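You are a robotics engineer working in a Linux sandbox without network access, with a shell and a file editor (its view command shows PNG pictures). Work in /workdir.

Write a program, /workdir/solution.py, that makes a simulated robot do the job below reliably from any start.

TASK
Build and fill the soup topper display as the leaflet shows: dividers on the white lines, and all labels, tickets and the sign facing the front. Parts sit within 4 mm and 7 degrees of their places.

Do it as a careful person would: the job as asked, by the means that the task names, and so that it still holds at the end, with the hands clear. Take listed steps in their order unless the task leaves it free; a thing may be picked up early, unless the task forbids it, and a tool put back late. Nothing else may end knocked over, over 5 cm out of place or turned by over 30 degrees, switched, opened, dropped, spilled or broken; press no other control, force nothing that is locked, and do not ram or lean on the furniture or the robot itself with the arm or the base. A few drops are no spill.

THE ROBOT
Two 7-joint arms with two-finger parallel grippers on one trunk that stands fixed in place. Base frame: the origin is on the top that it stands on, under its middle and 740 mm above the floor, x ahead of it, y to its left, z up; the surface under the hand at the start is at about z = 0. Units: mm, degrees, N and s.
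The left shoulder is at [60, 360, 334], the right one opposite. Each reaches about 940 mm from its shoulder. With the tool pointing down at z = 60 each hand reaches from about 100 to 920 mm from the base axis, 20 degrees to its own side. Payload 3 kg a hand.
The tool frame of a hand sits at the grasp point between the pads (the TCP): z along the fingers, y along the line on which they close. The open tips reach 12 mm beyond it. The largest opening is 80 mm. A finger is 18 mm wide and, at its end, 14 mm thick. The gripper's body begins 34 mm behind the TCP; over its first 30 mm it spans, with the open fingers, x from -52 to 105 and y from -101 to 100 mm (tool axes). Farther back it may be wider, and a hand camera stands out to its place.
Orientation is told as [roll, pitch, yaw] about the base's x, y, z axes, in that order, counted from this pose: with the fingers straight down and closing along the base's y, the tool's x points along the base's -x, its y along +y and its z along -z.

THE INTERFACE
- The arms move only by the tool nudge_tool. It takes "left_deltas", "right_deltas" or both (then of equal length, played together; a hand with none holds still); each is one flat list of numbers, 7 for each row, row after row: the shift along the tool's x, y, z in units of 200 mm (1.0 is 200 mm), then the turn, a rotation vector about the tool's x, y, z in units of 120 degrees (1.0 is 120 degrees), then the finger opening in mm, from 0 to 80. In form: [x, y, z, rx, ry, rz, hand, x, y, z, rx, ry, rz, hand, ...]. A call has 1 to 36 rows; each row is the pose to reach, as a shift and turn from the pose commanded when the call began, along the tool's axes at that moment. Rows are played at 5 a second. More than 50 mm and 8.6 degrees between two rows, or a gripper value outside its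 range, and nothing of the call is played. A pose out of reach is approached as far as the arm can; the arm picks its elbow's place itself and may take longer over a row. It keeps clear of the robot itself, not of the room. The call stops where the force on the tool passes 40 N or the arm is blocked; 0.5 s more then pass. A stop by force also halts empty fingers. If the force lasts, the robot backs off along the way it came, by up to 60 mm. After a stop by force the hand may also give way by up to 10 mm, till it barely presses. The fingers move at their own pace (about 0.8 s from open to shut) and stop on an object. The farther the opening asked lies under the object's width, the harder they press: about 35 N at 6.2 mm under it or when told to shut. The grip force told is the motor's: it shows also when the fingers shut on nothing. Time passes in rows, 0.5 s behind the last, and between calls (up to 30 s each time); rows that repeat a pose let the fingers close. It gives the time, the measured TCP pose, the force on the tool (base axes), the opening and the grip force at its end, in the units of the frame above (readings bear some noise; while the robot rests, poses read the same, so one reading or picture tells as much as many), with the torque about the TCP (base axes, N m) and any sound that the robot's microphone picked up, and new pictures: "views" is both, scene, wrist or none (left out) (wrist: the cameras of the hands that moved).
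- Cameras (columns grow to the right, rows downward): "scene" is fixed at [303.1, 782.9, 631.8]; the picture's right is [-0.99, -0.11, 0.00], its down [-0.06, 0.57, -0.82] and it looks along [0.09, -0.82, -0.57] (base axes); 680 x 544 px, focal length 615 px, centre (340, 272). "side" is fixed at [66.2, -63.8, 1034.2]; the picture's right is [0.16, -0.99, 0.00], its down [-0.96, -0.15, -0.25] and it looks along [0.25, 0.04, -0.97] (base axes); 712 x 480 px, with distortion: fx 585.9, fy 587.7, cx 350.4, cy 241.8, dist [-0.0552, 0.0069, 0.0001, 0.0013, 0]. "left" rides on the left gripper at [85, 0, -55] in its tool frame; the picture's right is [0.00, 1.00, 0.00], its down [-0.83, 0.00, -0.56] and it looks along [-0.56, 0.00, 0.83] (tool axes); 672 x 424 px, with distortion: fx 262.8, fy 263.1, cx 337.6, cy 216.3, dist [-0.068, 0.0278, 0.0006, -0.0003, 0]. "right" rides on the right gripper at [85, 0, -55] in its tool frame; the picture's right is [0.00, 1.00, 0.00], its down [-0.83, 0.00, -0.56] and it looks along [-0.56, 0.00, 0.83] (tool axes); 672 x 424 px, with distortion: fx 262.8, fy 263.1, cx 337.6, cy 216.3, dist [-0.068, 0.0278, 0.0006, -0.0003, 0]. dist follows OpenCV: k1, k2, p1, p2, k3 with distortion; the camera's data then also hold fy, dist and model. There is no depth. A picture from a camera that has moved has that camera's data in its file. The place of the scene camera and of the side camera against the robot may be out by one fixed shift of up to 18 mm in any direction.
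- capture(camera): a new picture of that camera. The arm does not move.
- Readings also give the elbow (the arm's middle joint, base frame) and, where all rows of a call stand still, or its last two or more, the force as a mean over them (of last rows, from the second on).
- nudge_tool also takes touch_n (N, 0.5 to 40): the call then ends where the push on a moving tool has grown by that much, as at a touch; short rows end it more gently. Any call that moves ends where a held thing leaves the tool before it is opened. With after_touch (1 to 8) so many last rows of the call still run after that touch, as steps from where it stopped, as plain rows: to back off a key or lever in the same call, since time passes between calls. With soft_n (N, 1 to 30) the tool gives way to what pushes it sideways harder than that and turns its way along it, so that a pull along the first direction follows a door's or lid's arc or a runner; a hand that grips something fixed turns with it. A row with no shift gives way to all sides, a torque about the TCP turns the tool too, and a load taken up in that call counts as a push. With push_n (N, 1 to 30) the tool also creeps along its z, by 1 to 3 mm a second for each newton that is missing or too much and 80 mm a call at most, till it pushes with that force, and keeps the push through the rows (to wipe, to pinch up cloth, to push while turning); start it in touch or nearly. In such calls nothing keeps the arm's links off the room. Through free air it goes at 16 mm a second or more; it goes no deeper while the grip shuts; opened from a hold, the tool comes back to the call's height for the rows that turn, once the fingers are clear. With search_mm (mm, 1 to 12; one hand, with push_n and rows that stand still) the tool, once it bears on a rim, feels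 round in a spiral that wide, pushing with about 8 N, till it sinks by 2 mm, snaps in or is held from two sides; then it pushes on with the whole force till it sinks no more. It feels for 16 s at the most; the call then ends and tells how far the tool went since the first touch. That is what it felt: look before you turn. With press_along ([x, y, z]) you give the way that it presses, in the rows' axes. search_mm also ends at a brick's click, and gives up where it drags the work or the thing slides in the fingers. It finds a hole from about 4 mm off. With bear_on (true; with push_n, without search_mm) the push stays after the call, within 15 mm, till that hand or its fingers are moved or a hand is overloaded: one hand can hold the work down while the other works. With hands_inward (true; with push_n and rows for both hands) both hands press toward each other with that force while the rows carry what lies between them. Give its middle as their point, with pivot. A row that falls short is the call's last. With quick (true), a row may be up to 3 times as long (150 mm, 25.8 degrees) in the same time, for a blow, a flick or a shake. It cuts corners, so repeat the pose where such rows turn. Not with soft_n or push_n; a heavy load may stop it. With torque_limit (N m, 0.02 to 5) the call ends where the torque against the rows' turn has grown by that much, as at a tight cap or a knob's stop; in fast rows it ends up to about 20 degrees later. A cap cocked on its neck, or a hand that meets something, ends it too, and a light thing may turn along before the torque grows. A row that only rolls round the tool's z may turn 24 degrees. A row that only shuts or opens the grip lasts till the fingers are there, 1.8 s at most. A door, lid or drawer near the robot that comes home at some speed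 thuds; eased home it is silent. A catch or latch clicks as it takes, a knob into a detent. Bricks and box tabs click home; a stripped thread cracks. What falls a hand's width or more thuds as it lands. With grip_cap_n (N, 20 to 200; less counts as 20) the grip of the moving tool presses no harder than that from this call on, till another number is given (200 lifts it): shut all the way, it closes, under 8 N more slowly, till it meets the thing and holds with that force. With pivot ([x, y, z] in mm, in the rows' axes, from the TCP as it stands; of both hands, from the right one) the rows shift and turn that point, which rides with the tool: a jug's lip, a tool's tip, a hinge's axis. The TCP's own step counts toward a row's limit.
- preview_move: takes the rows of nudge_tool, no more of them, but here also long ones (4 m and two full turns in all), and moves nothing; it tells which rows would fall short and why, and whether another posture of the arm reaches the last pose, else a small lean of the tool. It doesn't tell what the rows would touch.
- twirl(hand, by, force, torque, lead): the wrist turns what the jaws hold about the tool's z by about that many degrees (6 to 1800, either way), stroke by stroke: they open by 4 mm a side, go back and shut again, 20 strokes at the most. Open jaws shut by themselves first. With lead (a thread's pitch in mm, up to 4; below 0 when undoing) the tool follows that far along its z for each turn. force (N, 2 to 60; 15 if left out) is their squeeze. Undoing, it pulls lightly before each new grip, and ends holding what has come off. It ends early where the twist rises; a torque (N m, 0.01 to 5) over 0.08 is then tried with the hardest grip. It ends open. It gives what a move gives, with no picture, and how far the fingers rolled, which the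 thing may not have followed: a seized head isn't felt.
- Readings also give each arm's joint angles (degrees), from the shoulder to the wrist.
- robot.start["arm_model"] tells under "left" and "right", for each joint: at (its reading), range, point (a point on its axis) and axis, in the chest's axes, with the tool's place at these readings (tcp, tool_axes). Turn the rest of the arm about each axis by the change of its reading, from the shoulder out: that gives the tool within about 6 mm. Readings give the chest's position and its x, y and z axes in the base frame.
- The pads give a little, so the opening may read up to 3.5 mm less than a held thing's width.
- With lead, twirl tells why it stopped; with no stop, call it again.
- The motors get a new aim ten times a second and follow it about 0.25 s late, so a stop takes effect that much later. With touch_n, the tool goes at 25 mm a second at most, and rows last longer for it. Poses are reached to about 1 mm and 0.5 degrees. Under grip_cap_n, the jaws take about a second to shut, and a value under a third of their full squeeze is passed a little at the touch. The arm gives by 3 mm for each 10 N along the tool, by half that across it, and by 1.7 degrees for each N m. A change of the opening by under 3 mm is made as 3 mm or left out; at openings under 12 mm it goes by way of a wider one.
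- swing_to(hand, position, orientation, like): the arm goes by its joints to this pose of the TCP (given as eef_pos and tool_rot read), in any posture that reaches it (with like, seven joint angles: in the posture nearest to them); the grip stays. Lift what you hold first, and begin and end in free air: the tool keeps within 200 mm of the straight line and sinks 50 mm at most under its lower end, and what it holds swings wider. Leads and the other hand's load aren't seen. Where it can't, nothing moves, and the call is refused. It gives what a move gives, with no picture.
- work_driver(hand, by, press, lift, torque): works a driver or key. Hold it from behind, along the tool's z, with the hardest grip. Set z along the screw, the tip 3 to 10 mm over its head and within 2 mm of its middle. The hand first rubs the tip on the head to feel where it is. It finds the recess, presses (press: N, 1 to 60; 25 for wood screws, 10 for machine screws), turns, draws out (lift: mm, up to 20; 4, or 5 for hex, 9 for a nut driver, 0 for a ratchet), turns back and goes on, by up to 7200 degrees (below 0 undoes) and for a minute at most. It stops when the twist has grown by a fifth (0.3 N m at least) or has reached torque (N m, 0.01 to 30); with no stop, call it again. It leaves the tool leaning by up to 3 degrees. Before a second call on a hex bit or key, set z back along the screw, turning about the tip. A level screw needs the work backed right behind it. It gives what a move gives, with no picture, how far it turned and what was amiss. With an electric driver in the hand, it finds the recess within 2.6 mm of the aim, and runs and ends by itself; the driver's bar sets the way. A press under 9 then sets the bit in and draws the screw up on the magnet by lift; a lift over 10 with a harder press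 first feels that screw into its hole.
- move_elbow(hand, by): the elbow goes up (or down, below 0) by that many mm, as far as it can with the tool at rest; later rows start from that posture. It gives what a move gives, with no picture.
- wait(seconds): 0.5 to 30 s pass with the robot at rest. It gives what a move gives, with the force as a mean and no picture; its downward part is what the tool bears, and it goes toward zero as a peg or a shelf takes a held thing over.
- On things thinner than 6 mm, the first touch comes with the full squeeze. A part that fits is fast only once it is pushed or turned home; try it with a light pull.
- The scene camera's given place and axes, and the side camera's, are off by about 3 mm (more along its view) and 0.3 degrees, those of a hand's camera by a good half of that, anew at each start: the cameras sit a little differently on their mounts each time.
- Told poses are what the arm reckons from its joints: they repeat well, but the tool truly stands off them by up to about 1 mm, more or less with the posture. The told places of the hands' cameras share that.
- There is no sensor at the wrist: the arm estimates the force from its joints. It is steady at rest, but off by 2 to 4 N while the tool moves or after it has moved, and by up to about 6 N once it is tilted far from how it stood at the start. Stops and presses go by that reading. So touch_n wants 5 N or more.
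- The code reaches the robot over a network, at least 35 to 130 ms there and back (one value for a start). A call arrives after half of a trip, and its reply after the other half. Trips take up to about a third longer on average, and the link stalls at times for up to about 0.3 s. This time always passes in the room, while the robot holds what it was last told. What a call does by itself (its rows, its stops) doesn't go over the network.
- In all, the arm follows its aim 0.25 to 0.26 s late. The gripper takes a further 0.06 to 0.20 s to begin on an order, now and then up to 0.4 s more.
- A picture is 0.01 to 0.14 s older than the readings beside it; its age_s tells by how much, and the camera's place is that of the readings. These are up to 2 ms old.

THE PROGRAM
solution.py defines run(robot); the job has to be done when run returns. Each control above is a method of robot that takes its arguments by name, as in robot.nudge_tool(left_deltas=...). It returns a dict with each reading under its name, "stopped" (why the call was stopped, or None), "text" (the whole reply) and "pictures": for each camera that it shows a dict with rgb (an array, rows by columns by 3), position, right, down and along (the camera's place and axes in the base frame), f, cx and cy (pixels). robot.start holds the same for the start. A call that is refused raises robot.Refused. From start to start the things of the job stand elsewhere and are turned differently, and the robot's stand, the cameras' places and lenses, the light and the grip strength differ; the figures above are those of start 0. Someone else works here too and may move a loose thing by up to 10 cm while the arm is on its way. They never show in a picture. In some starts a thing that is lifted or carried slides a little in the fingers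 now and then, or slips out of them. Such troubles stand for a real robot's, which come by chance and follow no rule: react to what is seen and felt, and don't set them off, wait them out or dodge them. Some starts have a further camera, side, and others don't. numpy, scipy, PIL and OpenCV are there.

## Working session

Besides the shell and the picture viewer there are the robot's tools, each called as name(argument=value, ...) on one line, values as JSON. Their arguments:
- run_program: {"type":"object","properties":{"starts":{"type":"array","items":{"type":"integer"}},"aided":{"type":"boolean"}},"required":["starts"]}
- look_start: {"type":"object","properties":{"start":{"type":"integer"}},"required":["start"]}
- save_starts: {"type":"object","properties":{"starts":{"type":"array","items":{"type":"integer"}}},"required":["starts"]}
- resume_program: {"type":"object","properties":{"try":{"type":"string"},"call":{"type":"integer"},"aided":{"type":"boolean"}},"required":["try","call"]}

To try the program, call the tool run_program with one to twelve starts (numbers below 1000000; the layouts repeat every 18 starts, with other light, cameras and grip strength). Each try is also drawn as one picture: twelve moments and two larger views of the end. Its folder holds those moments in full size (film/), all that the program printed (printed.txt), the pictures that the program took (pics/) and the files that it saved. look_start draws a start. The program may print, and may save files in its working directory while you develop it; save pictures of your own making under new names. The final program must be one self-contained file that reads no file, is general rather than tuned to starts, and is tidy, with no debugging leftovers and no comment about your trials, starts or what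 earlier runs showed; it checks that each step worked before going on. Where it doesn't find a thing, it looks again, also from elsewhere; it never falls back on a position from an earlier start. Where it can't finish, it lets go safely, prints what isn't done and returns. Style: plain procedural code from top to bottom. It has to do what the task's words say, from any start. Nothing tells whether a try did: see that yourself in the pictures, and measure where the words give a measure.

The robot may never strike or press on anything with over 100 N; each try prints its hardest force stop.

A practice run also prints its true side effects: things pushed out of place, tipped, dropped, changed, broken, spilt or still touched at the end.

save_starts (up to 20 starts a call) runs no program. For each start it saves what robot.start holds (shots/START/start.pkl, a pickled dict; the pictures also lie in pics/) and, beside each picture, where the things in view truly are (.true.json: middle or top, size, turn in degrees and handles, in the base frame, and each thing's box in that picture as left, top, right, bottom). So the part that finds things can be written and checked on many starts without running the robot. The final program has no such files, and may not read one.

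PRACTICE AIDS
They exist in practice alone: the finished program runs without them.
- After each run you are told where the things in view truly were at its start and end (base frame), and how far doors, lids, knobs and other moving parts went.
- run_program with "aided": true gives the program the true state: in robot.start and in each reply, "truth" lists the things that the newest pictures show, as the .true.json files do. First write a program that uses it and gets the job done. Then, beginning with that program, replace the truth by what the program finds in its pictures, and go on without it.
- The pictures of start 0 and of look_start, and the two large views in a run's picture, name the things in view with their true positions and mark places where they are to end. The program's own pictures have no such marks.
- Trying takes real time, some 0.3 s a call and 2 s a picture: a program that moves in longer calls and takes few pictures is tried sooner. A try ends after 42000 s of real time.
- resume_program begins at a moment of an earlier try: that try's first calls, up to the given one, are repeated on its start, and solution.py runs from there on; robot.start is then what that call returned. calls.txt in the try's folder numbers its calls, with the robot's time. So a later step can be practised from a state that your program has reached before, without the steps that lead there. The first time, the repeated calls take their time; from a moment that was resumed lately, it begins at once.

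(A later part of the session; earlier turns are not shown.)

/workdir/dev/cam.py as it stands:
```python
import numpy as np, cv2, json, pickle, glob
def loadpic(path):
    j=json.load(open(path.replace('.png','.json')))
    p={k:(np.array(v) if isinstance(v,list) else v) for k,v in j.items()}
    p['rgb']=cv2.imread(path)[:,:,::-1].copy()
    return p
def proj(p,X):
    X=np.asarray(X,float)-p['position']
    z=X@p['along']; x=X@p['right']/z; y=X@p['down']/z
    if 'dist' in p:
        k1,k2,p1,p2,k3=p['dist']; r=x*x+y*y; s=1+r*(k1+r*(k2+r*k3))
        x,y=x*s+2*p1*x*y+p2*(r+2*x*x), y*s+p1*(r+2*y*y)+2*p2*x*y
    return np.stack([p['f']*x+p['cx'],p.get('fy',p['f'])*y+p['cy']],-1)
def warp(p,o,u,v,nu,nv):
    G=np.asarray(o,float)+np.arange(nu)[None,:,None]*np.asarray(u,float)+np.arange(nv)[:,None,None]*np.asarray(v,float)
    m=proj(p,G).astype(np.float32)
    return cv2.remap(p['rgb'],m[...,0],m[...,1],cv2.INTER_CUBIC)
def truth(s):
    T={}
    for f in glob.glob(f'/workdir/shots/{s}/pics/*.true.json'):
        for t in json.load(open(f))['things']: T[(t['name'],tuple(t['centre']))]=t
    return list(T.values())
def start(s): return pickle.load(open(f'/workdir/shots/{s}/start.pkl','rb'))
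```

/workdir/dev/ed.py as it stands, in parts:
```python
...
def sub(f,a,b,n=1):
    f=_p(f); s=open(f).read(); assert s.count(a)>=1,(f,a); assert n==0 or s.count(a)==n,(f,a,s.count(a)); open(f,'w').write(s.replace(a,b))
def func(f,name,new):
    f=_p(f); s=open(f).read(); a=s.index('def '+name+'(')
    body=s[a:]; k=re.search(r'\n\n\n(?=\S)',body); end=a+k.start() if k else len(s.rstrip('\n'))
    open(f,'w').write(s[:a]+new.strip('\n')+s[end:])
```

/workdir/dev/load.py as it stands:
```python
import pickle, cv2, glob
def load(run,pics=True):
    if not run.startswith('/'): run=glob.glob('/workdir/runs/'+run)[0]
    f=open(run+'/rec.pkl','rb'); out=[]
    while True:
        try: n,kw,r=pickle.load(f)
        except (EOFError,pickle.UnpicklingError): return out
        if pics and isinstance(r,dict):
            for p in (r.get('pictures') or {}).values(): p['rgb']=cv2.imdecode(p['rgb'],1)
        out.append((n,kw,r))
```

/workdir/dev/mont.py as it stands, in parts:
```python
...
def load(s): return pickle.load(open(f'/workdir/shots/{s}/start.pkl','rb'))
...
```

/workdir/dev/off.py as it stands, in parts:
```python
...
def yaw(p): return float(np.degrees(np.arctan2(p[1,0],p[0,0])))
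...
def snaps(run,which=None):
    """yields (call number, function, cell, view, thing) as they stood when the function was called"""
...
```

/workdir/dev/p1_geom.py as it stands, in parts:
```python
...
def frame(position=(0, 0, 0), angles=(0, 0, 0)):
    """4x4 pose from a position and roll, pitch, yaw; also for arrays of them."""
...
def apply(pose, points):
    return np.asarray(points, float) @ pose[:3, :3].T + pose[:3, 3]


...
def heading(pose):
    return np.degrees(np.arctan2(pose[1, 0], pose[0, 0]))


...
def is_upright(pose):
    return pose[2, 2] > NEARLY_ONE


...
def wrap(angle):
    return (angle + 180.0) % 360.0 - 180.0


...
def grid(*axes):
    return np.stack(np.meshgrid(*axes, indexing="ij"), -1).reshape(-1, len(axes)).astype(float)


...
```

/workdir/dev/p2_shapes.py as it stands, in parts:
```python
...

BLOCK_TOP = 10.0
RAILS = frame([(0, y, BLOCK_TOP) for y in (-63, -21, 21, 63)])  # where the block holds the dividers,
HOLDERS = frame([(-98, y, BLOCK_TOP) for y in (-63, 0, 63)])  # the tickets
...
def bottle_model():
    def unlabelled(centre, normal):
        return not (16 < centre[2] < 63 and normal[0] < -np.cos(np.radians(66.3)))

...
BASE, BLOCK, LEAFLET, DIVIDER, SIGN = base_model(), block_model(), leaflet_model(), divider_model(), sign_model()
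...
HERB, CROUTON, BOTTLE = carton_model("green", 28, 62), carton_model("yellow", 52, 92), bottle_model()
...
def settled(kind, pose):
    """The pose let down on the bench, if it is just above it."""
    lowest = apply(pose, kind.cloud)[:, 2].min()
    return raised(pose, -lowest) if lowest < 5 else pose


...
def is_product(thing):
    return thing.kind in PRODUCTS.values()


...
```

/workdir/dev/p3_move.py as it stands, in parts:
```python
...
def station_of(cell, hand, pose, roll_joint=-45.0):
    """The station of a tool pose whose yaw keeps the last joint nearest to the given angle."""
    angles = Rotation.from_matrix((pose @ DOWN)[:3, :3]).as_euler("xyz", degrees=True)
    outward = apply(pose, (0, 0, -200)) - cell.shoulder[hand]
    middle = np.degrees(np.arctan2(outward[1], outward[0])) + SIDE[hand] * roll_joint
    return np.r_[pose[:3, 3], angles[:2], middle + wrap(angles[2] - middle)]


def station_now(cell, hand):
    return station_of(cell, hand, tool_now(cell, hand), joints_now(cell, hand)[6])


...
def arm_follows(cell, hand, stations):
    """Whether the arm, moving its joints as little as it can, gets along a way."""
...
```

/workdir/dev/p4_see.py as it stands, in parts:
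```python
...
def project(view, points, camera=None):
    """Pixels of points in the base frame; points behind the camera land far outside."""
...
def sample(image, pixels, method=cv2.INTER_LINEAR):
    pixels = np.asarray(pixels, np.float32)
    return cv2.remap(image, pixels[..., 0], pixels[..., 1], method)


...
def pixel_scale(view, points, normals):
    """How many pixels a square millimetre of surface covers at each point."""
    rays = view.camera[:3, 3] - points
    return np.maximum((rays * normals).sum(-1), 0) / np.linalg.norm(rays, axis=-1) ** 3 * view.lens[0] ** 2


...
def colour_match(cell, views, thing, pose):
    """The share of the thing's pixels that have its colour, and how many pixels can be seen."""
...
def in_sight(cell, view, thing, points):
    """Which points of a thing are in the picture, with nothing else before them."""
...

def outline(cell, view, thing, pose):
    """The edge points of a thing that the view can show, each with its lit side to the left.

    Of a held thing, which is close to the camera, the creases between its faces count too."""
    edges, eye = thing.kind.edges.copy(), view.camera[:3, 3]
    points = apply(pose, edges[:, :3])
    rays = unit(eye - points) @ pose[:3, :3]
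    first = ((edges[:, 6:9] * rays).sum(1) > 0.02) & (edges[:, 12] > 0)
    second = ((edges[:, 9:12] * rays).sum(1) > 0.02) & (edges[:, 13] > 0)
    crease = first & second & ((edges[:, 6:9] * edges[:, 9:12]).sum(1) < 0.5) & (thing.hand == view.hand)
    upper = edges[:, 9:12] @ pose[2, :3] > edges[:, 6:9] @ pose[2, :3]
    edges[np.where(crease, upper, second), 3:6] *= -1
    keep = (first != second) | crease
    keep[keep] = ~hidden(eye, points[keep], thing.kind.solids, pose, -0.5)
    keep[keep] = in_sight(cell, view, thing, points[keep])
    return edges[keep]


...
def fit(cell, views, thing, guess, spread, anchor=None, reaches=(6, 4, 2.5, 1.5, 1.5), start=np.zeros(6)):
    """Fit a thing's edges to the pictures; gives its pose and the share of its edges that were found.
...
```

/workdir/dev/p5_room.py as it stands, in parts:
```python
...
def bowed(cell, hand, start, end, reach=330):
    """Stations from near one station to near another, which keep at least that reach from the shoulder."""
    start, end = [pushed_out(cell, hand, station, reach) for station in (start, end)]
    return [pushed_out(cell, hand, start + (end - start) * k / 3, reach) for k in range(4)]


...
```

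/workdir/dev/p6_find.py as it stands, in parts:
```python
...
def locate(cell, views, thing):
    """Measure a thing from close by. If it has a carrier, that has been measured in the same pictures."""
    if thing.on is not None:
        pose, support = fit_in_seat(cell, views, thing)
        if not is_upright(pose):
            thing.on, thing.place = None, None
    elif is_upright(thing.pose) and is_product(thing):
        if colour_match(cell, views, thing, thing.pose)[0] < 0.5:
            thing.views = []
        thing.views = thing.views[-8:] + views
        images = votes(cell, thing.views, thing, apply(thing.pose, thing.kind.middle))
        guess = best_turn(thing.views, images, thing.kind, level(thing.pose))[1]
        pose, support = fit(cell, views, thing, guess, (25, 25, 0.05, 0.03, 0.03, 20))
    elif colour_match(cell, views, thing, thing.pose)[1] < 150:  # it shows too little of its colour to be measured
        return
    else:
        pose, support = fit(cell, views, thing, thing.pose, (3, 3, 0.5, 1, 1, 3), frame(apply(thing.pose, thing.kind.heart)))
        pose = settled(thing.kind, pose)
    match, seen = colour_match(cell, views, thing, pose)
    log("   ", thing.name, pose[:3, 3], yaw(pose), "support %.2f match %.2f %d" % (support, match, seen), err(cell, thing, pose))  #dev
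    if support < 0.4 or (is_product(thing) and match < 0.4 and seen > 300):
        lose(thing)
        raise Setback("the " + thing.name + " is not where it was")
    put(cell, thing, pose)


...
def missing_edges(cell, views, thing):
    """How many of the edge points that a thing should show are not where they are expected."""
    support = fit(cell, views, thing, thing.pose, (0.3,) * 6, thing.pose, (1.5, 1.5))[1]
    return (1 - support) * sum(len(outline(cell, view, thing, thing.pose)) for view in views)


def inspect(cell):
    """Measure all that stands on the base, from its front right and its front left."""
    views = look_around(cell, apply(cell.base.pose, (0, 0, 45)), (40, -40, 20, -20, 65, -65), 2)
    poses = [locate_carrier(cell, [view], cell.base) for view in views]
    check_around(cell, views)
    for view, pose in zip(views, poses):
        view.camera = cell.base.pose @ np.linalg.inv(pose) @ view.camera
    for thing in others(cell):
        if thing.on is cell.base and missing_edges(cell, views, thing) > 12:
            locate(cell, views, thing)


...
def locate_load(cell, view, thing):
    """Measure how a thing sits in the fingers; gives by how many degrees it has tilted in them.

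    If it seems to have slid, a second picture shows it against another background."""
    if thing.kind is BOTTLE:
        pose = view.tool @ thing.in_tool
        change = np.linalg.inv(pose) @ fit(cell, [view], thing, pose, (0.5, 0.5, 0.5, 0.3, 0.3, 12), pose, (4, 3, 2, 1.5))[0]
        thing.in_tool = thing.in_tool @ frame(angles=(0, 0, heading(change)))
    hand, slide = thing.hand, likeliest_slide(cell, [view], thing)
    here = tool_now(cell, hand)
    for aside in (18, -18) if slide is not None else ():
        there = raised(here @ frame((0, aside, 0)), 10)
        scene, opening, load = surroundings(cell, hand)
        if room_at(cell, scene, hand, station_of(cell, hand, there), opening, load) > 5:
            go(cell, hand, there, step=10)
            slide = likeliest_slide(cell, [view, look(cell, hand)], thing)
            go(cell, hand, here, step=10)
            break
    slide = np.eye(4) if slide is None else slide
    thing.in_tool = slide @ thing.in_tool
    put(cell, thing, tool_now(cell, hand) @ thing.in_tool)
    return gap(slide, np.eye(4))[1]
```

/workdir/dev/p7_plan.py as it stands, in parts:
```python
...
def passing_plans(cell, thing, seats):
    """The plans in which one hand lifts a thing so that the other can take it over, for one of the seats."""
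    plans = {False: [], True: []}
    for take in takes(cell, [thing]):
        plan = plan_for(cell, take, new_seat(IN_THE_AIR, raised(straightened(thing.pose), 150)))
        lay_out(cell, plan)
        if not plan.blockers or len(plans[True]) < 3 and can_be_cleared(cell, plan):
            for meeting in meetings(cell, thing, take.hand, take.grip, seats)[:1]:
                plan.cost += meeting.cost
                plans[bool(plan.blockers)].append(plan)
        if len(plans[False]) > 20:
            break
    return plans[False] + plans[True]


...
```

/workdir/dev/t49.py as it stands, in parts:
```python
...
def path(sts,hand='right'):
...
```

View /workdir/view/a.png

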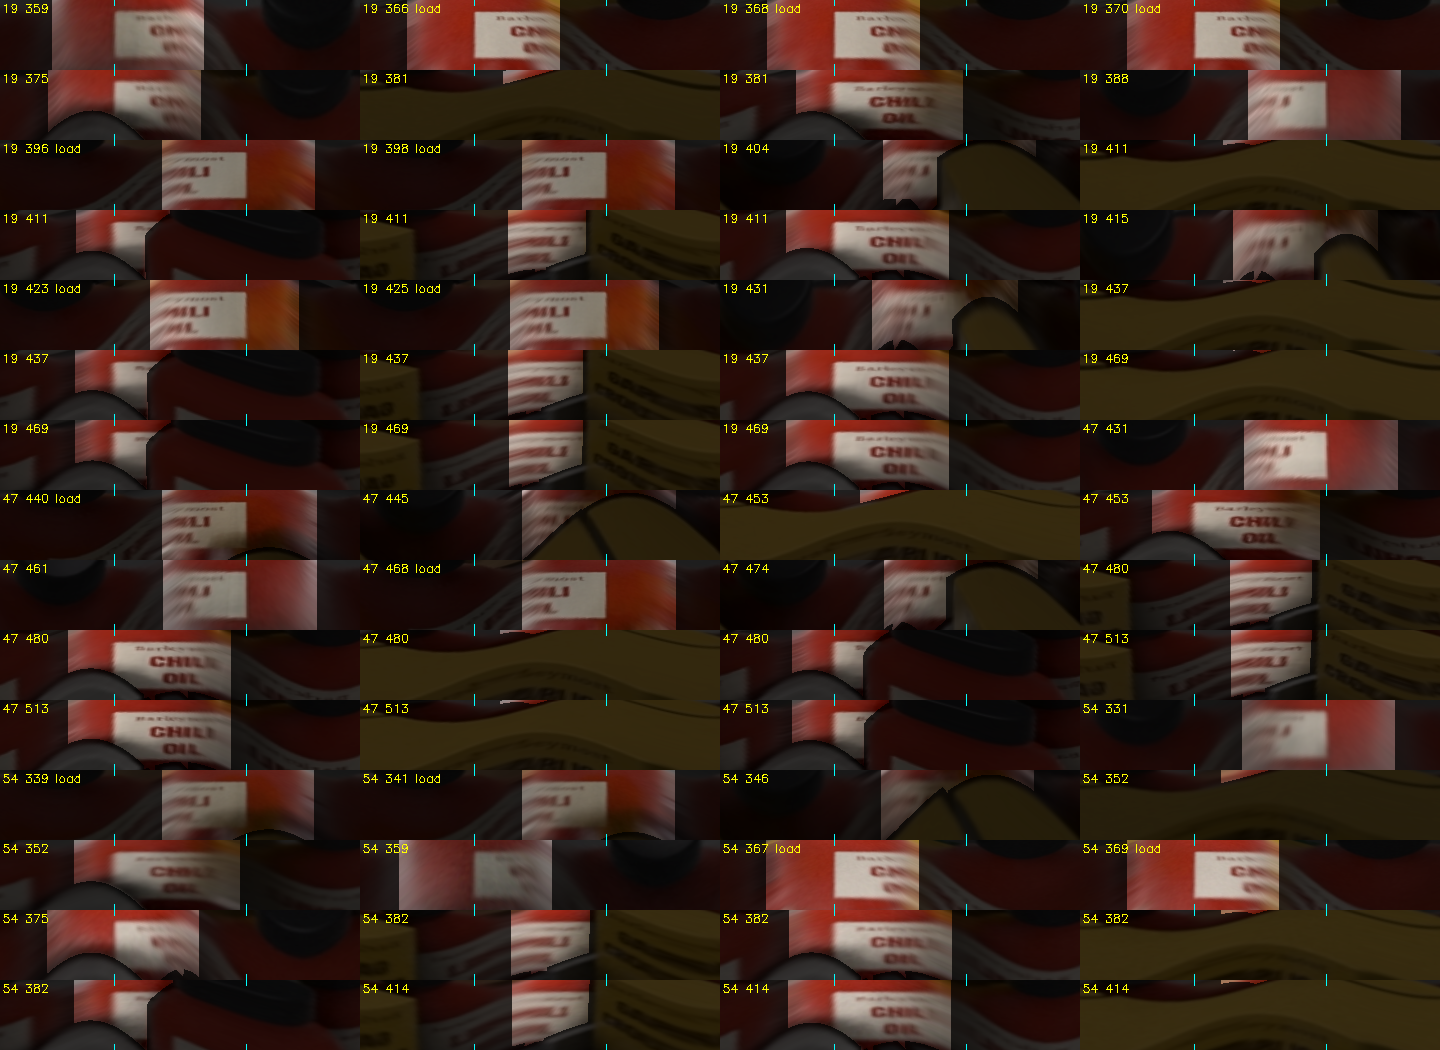

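```bash
cd /workdir/dev && cat > t67.py <<'E'
# unrolled bottles of recorded runs -> unrolled.pkl
import off; from off import *
import pickle,os
B=pickle.load(open('/workdir/dev/bottles.pkl','rb'))
U=pickle.load(open('/workdir/dev/unrolled.pkl','rb')) if os.path.exists('/workdir/dev/unrolled.pkl') else []
for run in B:
    if not B[run] or any(u[0]==run for u in U): continue
    for n,f,cell,v,t in snaps(run):
        if n not in B[run] or t.kind is not BOTTLE or f=='find_anyhow': continue
        pose=v.tool@t.in_tool if f=='locate_load' else t.pose
        T=min([x for x in cell.robot.truth if 'chili' in x['name']],key=lambda x:np.linalg.norm(x['centre']-apply(pose,t.kind.middle)))
        if not is_upright(pose) or np.linalg.norm(T['centre']-apply(pose,t.kind.middle))>12: continue
        pose=pose@frame(angles=(0,0,wrap(T['yaw']+90-yaw(pose)))); vs=cell.views or [v]; S=[]
        p=fit(cell,vs,t,pose,(.5,.5,.5,.3,.3,.01) if f=='locate_load' else (3,3,.5,.3,.3,.01),pose)[0]
        for view in vs:
            th=np.radians(np.arange(0,360,1.)); z=np.arange(75,5,-1.); o=np.c_[np.cos(th),np.sin(th),0*th]
            P=apply(p,20*o[None]+z[:,None,None]*np.array([0,0,1])); N=np.broadcast_to(o@p[:3,:3].T,P.shape)
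            c=sample(view.rgb*view.gain,project(view,P)); w=pixel_scale(view,P,N)*in_sight(cell,view,t,P.reshape(-1,3)).reshape(P.shape[:2])
            S.append((np.float16(c),np.float16(w)))
        U.append((run,n,'held' if f=='locate_load' else 'bench' if t.on is None else 'seat%d'%len(vs),round(station_of(cell,v.hand,v.tool)[4]),S))
pickle.dump(U,open('/workdir/dev/unrolled.pkl','wb')); print(len(U))
E
python3 t67.py; cat > t68.py <<'E'
import pickle,numpy as np,collections,sys
from scipy.ndimage import gaussian_filter1d as G
U=pickle.load(open('/workdir/dev/unrolled.pkl','rb')); wrap=lambda a:(a+180)%360-180
turns=np.arange(-180,180.); th=np.arange(360.)
def est(S,z0,z1,mid,soft,lam):
    tot=0
    for c,w in S:
        c,w=np.float32(c[75-z1:75-z0]),np.float32(w[75-z1:75-z0]); tot=tot+(np.clip((c[...,1]/(c[...,0]+.01)-mid)/soft,-1,1)*w).mean(0)
    on=np.clip(66.8-np.abs(wrap(th[None]-180-turns[:,None])),0,1)
    return turns[np.argmax(on@tot-lam*np.abs(turns))]
for p in [(46,58,.7,.15,.02),(46,58,.65,.25,.02),(46,58,.65,.25,.05),(20,58,.65,.25,.02),(20,58,.6,.3,.02),(40,58,.65,.3,.02)]:
    E=collections.defaultdict(list)
    for run,n,k,pitch,S in U: E[k+('' if pitch<25 else '%d'%pitch)].append(int(est(S,*p)))
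    print(p); 
    for k in sorted(E): print('   ',k,' '.join(map(str,sorted(E[k]))))
E
python3 t68.py
```

```text
114
(46, 58, 0.7, 0.15, 0.02)
    bench -1 -1 -1 -1 -1 0 0 0 0 0 0 0 0 0 0 0 0 1 1 1
    bench40 0
    held -2 -1 -1 -1 -1 -1 -1 -1 -1 -1 -1 -1 -1 -1 -1 -1 -1 -1 -1 0 0 0 0 1 1 1 1 1 1 1 1 1 1 1 1 1 1 1
    held40 1 1
    seat1 0 0 0 0 0 0 0 0 0 0 0 0 0 0 0 0 0 0 1 1 1 1 40
    seat140 0
    seat2 -1 -1 0 0 0 0 0 0 0 0 0 0 0 0 0 0 0 0 0 0 0 0 0 0 0 0 0 0 0
(46, 58, 0.65, 0.25, 0.02)
    bench -1 -1 0 0 0 0 0 0 0 0 0 0 0 0 0 0 0 1 1 1
    bench40 0
    held -1 -1 -1 -1 -1 -1 -1 -1 -1 -1 -1 0 0 0 0 0 0 0 0 0 0 0 0 0 0 0 0 0 0 0 0 1 1 1 1 1 1 1
    held40 0 0
    seat1 -1 0 0 0 0 0 0 0 0 0 0 0 0 0 0 0 0 0 0 0 1 2 41
    seat140 0
    seat2 -2 -1 -1 -1 -1 -1 -1 -1 -1 -1 -1 -1 -1 -1 -1 -1 -1 -1 -1 -1 -1 -1 -1 -1 0 0 0 0 0
(46, 58, 0.65, 0.25, 0.05)
    bench -1 0 0 0 0 0 0 0 0 0 0 0 0 0 0 0 0 0 1 1
    bench40 0
    held -1 -1 -1 -1 -1 -1 -1 -1 -1 -1 -1 0 0 0 0 0 0 0 0 0 0 0 0 0 0 0 0 0 0 0 0 0 1 1 1 1 1 1
    held40 0 0
    seat1 -1 0 0 0 0 0 0 0 0 0 0 0 0 0 0 0 0 0 0 0 1 1 39
    seat140 0
    seat2 -1 -1 -1 -1 -1 -1 -1 -1 -1 -1 -1 -1 -1 -1 -1 -1 -1 -1 -1 0 0 0 0 0 0 0 0 0 0
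(20, 58, 0.65, 0.25, 0.02)
    bench -1 -1 -1 -1 0 0 0 0 0 0 0 0 0 0 0 0 0 1 1 1
    bench40 0
    held -2 -1 -1 -1 -1 -1 -1 -1 -1 -1 -1 -1 -1 0 0 0 0 0 0 0 0 0 0 0 0 0 0 0 0 0 0 0 0 1 1 1 1 1
    held40 -1 -1
    seat1 -1 -1 -1 -1 0 0 0 0 0 0 0 0 0 0 0 0 0 0 0 0 0 0 37
    seat140 0
    seat2 -2 -2 -2 -2 -2 -2 -2 -1 -1 -1 -1 -1 -1 -1 -1 -1 -1 -1 -1 -1 -1 -1 -1 -1 -1 -1 -1 -1 0
(20, 58, 0.6, 0.3, 0.02)
    bench -2 -1 -1 -1 -1 0 0 0 0 0 0 0 0 1 1 1 1 1 2 3
    bench40 0
    held -1 -1 -1 -1 -1 -1 -1 -1 -1 -1 0 0 0 0 0 0 0 0 0 0 0 0 0 0 0 0 0 0 0 0 0 0 0 0 0 0 1 1
    held40 -2 -2
    seat1 -2 -1 -1 -1 -1 -1 0 0 0 0 0 0 0 0 0 0 0 0 0 0 0 1 39
    seat140 0
    seat2 -3 -3 -3 -3 -2 -2 -2 -2 -2 -2 -2 -2 -2 -2 -2 -2 -2 -2 -2 -2 -2 -1 -1 -1 -1 -1 -1 -1 -1
(40, 58, 0.65, 0.3, 0.02)
    bench -1 -1 -1 0 0 0 0 0 0 0 0 0 0 0 0 0 0 1 1 1
    bench40 0
    held -2 -1 -1 -1 -1 -1 -1 -1 -1 -1 -1 -1 0 0 0 0 0 0 0 0 0 0 0 0 0 0 0 0 0 0 0 0 1 1 1 1 1 1
    held40 0 0
    seat1 -1 0 0 0 0 0 0 0 0 0 0 0 0 0 0 0 0 0 0 0 1 1 40
    seat140 0
    seat2 -2 -2 -1 -1 -1 -1 -1 -1 -1 -1 -1 -1 -1 -1 -1 -1 -1 -1 -1 -1 -1 -1 -1 -1 -1 -1 -1 0 0
```

```bash
cd /workdir/dev && python3 - <<'E'
from ed import *
sub('p2','''BLOCK_TOP = 10.0
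''','''LABEL = 66.3  # how far a bottle's label reaches round to either side of its front

BLOCK_TOP = 10.0
''')
sub('p2','np.cos(np.radians(66.3))','np.cos(np.radians(LABEL))')
sub('p4','''def outline(cell, view, thing, pose):''','''def turned_to_label(cell, views, bottle, pose):
    """A bottle's pose, turned about its axis to where the pictures show the plain band of its label.

    As far as they cannot tell, it keeps the turn that was known before."""
    turns = np.arange(-180.0, 180)
    normals = -(pose @ frame(angles=np.outer(turns, (0, 0, 1))))[:, :3, 0]
    points, pale = apply(pose, grid([0], [0], range(47, 59, 2)))[:, None] + 20 * normals, np.zeros(len(turns))
    for view in views:
        red, green, _ = cv2.split(sample(view.rgb * view.gain, project(view, points)))
        seen = in_sight(cell, view, bottle, points.reshape(-1, 3)).reshape(red.shape)
        pale += np.mean(np.clip((green / (red + 0.01) - 0.67) / 0.2, -1, 1) * pixel_scale(view, points, normals) * seen, 0)
    known = heading(np.linalg.inv(pose) @ bottle.pose)
    scores = (np.abs(wrap(turns - turns[:, None])) < LABEL) @ pale - 0.03 * np.abs(wrap(turns - known))
    return pose @ frame(angles=(0, 0, turns[np.argmax(scores)]))


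def outline(cell, view, thing, pose):''')
sub('p6','''        pose = settled(thing.kind, pose)
    match, seen = colour_match(cell, views, thing, pose)
''','''        pose = settled(thing.kind, pose)
    if thing.kind is BOTTLE:
        pose = turned_to_label(cell, views if thing.on else thing.views or views, thing, pose)
    match, seen = colour_match(cell, views, thing, pose)
''')
sub('p6','''        pose = view.tool @ thing.in_tool
        change = np.linalg.inv(pose) @ fit(cell, [view], thing, pose, (0.5, 0.5, 0.5, 0.3, 0.3, 12), pose, (4, 3, 2, 1.5))[0]
        thing.in_tool = thing.in_tool @ frame(angles=(0, 0, heading(change)))
''','''        pose = view.tool @ thing.in_tool
        fitted = fit(cell, [view], thing, pose, (0.5, 0.5, 0.5, 0.3, 0.3, 0.01), pose, (4, 3, 2, 1.5))[0]
        change = np.linalg.inv(pose) @ turned_to_label(cell, [view], thing, fitted)
        thing.in_tool = thing.in_tool @ frame(angles=(0, 0, heading(change)))
''')
sub('p6','''        if thing.on is cell.base and missing_edges(cell, views, thing) > 12:''','''        if views and thing.on is cell.base and (thing.kind is BOTTLE or missing_edges(cell, views, thing) > 12):''')
func('p7','can_be_cleared','''def may_be_moved(cell, blocker, thing):
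    """Whether a blocker may be moved to get at a thing.

    Loose products always may. Products and the sign come off the base for a thing that has fallen or that
    sits there badly, and dividers for one that has fallen."""
    fallen = not is_upright(thing.pose)
    if blocker.kind is DIVIDER:
        return fallen
    if blocker.on is cell.base:
        return (is_product(blocker) or blocker.kind is SIGN) and (fallen or thing.on is cell.base)
    return is_product(blocker)


def can_be_cleared(cell, plan):
    """Whether a plan that is laid out would do, once what may be moved is out of its way."""
    if not all(blocker and may_be_moved(cell, blocker, plan.thing) for blocker in plan.blockers):
        return False
    hand, take, leave = plan.hand, plan.take.stations, plan.leave
    come, carry = bowed(cell, hand, station_now(cell, hand), take[3]), bowed(cell, hand, take[3], leave[3])
    return arm_follows(cell, hand, [*come, take[3], take[2], take[3], *carry, leave[3], leave[2]])
''')
E
cat ed.py; grep -n "def may_be_moved" -B4 -A30 p7_plan.py | tail -12
```

```text
import glob,re
def _p(f):
    g=glob.glob('/workdir/dev/'+f+'_*.py'); return g[0] if g else '/workdir/dev/'+f
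def sub(f,a,b,n=1):
    f=_p(f); s=open(f).read(); assert s.count(a)>=1,(f,a); assert n==0 or s.count(a)==n,(f,a,s.count(a)); open(f,'w').write(s.replace(a,b))
def func(f,name,new):
    f=_p(f); s=open(f).read(); a=s.index('def '+name+'(')
    body=s[a:]; k=re.search(r'\n\n\n(?=\S)',body); end=a+k.start() if k else len(s.rstrip('\n'))
    open(f,'w').write(s[:a]+new.strip('\n')+s[end:])
212-    return arm_follows(cell, hand, [*come, take[3], take[2], take[3], *carry, leave[3], leave[2]])
213-
214-
215-def choose(cell, plans):
216-    """The best plan that can be done now, and a better one for which room can be made; each may be None."""
217-    plans, clear, blocked, tried = best_first(plans)[:600], [], None, 0
218-    for k, plan in enumerate(plans):
219-        hindered = plan.take.rooms is not None and plan.take.rooms.min() < 0
220-        if plan.take.reached is not False and not (hindered and blocked):
221-            lay_out(cell, plan)
222-            if not plan.blockers:
223-                plan.cost += 2 * max(0, 6 - plan.room) + 20 * max(0, 2 - plan.room)
```

```bash
cd /workdir && ls dev | head -150 | tr '\n' ' ' && echo && wc -l dev/p*.py && ls runs 2>/dev/null | tail -20 | tr '\n' ' '; ls; df -h . | tail -1
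```

```text
__pycache__ bases.json bot.pkl bottles.pkl build.py calls.py cam.py col.py dall.sh dims.py dims2.py dry.py e1.py e10.py e11.py e12.py e13.py e14.py e2.py e3.py e4.py e5.py e6.py e7.py e8.py e9.py ed.py ev.sh exp_drop.py fall.py fsum.sh held.py ik.pkl ikdata.py ikfit.py leaf.py lg.sh lib.py load.py lost lost.py m14.pkl mc.py mk.py mont.py off.py old ortho.py p0_head.py p1_geom.py p2_shapes.py p3_move.py p4_see.py p5_room.py p6_find.py p7_plan.py p8_do.py par.sh posture.py prev.pkl rec.py replay.py sol_012.py t1.py t10.py t11.py t12.py t13.py t14.py t15.py t16.py t17.py t18.py t19.py t2.py t20.py t21.py t22.py t23.py t24.py t25.py t26.py t27.py t28.py t29.py t3.py t30.py t31.py t32.py t33.py t34.py t35.py t36.py t37.py t4.py t40.py t41.py t42.py t43.py t44.py t45.py t46.py t47.py t48.py t49.py t5.py t50.py t51.py t52.py t53.py t54.py t55.py t56.py t57.py t58.py t59.py t6.py t60.py t61.py t62.py t63.py t64.py t65.py t66.py t67.py t68.py t7.py t8.py t9.py tile.py unrolled.pkl x_probe.py x_survey.py 
    32 dev/p0_head.py
   133 dev/p1_geom.py
   218 dev/p2_shapes.py
   178 dev/p3_move.py
   405 dev/p4_see.py
   253 dev/p5_room.py
   412 dev/p6_find.py
   387 dev/p7_plan.py
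   463 dev/p8_do.py
     8 dev/posture.py
  2489 total
024_start43 025_start20 025_start21 025_start32 025_start34 025_start35 025_start54 026_start25 026_start32 026_start33 026_start34 026_start47 027_start36 027_start38 027_start39 027_start43 028_start22 028_start23 028_start36 028_start38 NOTES.md
dev
pics
runs
shots
solution.py
start0
view
/dev/vda        252G  2.7G   79G   4% /
```

```bash
cd /workdir && cat dev/build.py dev/ed.py dev/mk.py dev/dall.sh dev/lg.sh dev/ev.sh; sed -n 1,60p dev/off.py
```

```text
import glob,sys
src='\n\n'.join(open(f).read() for f in sorted(glob.glob('/workdir/dev/p[0-9]_*.py')))
if 'final' in sys.argv: src='\n'.join(l for l in src.split('\n') if not l.rstrip().endswith('#dev'))
else: src+='\n\n'+open('/workdir/dev/rec.py').read()
open('/workdir/solution.py','w').write(src); compile(src,'solution.py','exec'); print(len(src.split('\n')),'lines')
import glob,re
def _p(f):
    g=glob.glob('/workdir/dev/'+f+'_*.py'); return g[0] if g else '/workdir/dev/'+f
def sub(f,a,b,n=1):
    f=_p(f); s=open(f).read(); assert s.count(a)>=1,(f,a); assert n==0 or s.count(a)==n,(f,a,s.count(a)); open(f,'w').write(s.replace(a,b))
def func(f,name,new):
    f=_p(f); s=open(f).read(); a=s.index('def '+name+'(')
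    body=s[a:]; k=re.search(r'\n\n\n(?=\S)',body); end=a+k.start() if k else len(s.rstrip('\n'))
    open(f,'w').write(s[:a]+new.strip('\n')+s[end:])
import glob,sys
src='\n\n'.join(open(f).read() for f in sorted(glob.glob('/workdir/dev/p[0-9]_*.py')))+'\n\n'+open(sys.argv[1]).read()+'\n\n'+open('/workdir/dev/rec.py').read()
open('/workdir/solution.py','w').write(src); compile(src,'solution.py','exec')
#!/bin/bash
cd /workdir/dev; export OMP_NUM_THREADS=1
python3 dry.py 0 1 2 3 4 5 6 7 8 > /tmp/da.txt 2>&1 & python3 dry.py 9 10 11 12 13 14 15 16 17 > /tmp/db.txt 2>&1; wait
cat /tmp/da.txt /tmp/db.txt | grep -v "no truth" | sed 's/there is no clear way for the/noway/g; s#/0\b##g' | cut -c1-300
#!/bin/bash
grep -v "stop: stopped in row.*changed by as much\|move ended\|pads " /workdir/runs/$1/log.txt | sed 's/-0\.0\b/0/g; s/\.0\b//g; s/, /,/g; s/  */ /g' | cut -c1-${2:-200}
#!/bin/bash
# events of a run
/workdir/dev/lg.sh $1 400 | grep "SLIP\|PASS\|SWUNG\|Not done\|SLID\|refound\|SETBACK\|STAND\|not there\|aside\|put away\|AGAIN\|stop:.*\(limit\|block\|left the\)\|DRAG\|dragged\|searched\|Error\|REFUSED" | grep -v "left the fingers" | sed 's/stop: stopped in row/stop/; s/(the readings.*//; s/ the force on the tool passed its limit//' | uniq -f1 | cut -c1-${2:-130}
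import sys,time; sys.path.insert(0,'/workdir/dev')
import glob as _g
for _f in sorted(_g.glob('/workdir/dev/p[0-9]_*.py')): exec(compile(open(_f).read(),_f,'exec'))
from load import load
from cam import truth
def mkcell(start):
    cell=SimpleNamespace(readings=start,grey={},correction={h:np.eye(4) for h in SIDE},mount={},opening={'left':80,'right':80},shoulder={'left':np.array([60,360,334.]),'right':np.array([60,-360,334.])})
    for h in SIDE: cell.mount[h]=np.linalg.inv(tool_now(cell,h))@told_camera(start['pictures'][h])
    cell.base,cell.block,cell.leaflet=new_thing('base',BASE),new_thing('block',BLOCK),new_thing('leaflet',LEAFLET)
    cell.things=[cell.base,cell.block,cell.leaflet,new_thing('mast',MAST,np.eye(4))]+[new_thing('foot',ARM_FOOT,frame((60,y,0))) for y in (360,-360)]
    return cell
def views_of(cell,R):
    V=[]
    for n,kw,r in R:
        if n=='capture': V.append(make_view(cell,kw['camera'],r['pictures'][kw['camera']])); V[-1].truth=r.get('truth')
        elif isinstance(r,dict) and 'left_eef_pos' in r: cell.readings=r
    return V
def yaw(p): return float(np.degrees(np.arctan2(p[1,0],p[0,0])))
def draw(cell,v,things=None,z=2,allc=False):
    im=cv2.resize(np.clip((v.rgb*v.gain)[...,::-1]*125,0,255).astype(np.uint8),None,fx=z,fy=z,interpolation=cv2.INTER_CUBIC)
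    for t in things or others(cell):
        P=t.kind.cloud if t.kind.colour is None else outline(cell,v,t,t.pose)[:,:3]
        for a in project(v,apply(t.pose,P)):
            if abs(a).max()<2000: cv2.circle(im,tuple(np.int32(((a+.5)*z-.5)*16)),12,(255,255,0),-1,cv2.LINE_AA,4)
    return im[::-1,::-1]
def log(*a):
    if VERB: print(*[np.round(x,1).tolist() if isinstance(x,(np.ndarray,float)) else x for x in a])
VERB=False
_src=open('/workdir/dev/rec.py').read(); exec(_src[_src.index('def vec'):_src.index('def _snap')])
KINDS={'base':BASE,'block':BLOCK,'leaflet':LEAFLET,'mast':MAST,'arm foot':ARM_FOOT,'divider':DIVIDER,'sign':SIGN,**PRODUCTS,**{c+' ticket':k for c,k in TICKETS.items()}}
def snaps(run,which=None):
    """yields (call number, function, cell, view, thing) as they stood when the function was called"""
    R=load(run); n=0; start=R[0][2]; rd=start; pic={}; tr=None; shots={}
    for name,kw,r in R[1:]:
        if name.startswith('snap:'):
            if which and name[5:]!=which: continue
            cell=new_cell(SimpleNamespace(start=start,truth=tr)); cell.readings=rd
            cell.correction,cell.grey,cell.bench_middle=kw['correction'],kw['grey'],kw['bench']
            cell.things=[new_thing(t[0],KINDS[t[0]],t[1]) for t in kw['things']]
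            for th,t in zip(cell.things,kw['things']):
                th.on=None if t[2] is None else cell.things[t[2]]; th.place,th.hand,th.in_tool,th.grip=t[3:7]; th.grip=Record(**th.grip) if isinstance(th.grip,dict) else th.grip
                for q,v in t[7].items(): setattr(th,q,v)
            cell.base,cell.block,cell.leaflet=cell.things[:3]; cell.args=kw['args']
            cell.views=[]
            for m,camera in kw.get('views',[]):
                cell.readings=shots[m][1]; cell.views.append(make_view(cell,*list(shots[m][0].items())[0])); cell.views[-1].camera=camera
            cell.readings=rd
            yield n,name[5:],cell,make_view(cell,kw['hand'],pic[kw['hand']]),cell.things[kw['thing']]
        elif isinstance(r,dict):
            n+=1; tr=r.get('truth') or tr
            if name=='capture': pic.update(r['pictures']); shots[n]=(r['pictures'],rd)
            elif 'left_eef_pos' in r: rd=r
def crop(im,view,pts,z=2,m=40):
    H,W=im.shape[:2]; p=(project(view,pts)+.5)*z; p=np.c_[W-p[:,0],H-p[:,1]]
    a=np.clip(np.int32(p.min(0)-m),0,None); b=np.int32(p.max(0)+m); return im[a[1]:b[1],a[0]:b[0]]
def sheet(name,ims,cols):
    H=max(i.shape[0] for i in ims);W=max(i.shape[1] for i in ims)
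    o=np.zeros(((len(ims)+cols-1)//cols*H,cols*W,3),np.uint8)
    for k,i in enumerate(ims): o[k//cols*H:k//cols*H+i.shape[0],k%cols*W:k%cols*W+i.shape[1]]=i
    cv2.imwrite('/workdir/view/'+name+'.png',o)
```

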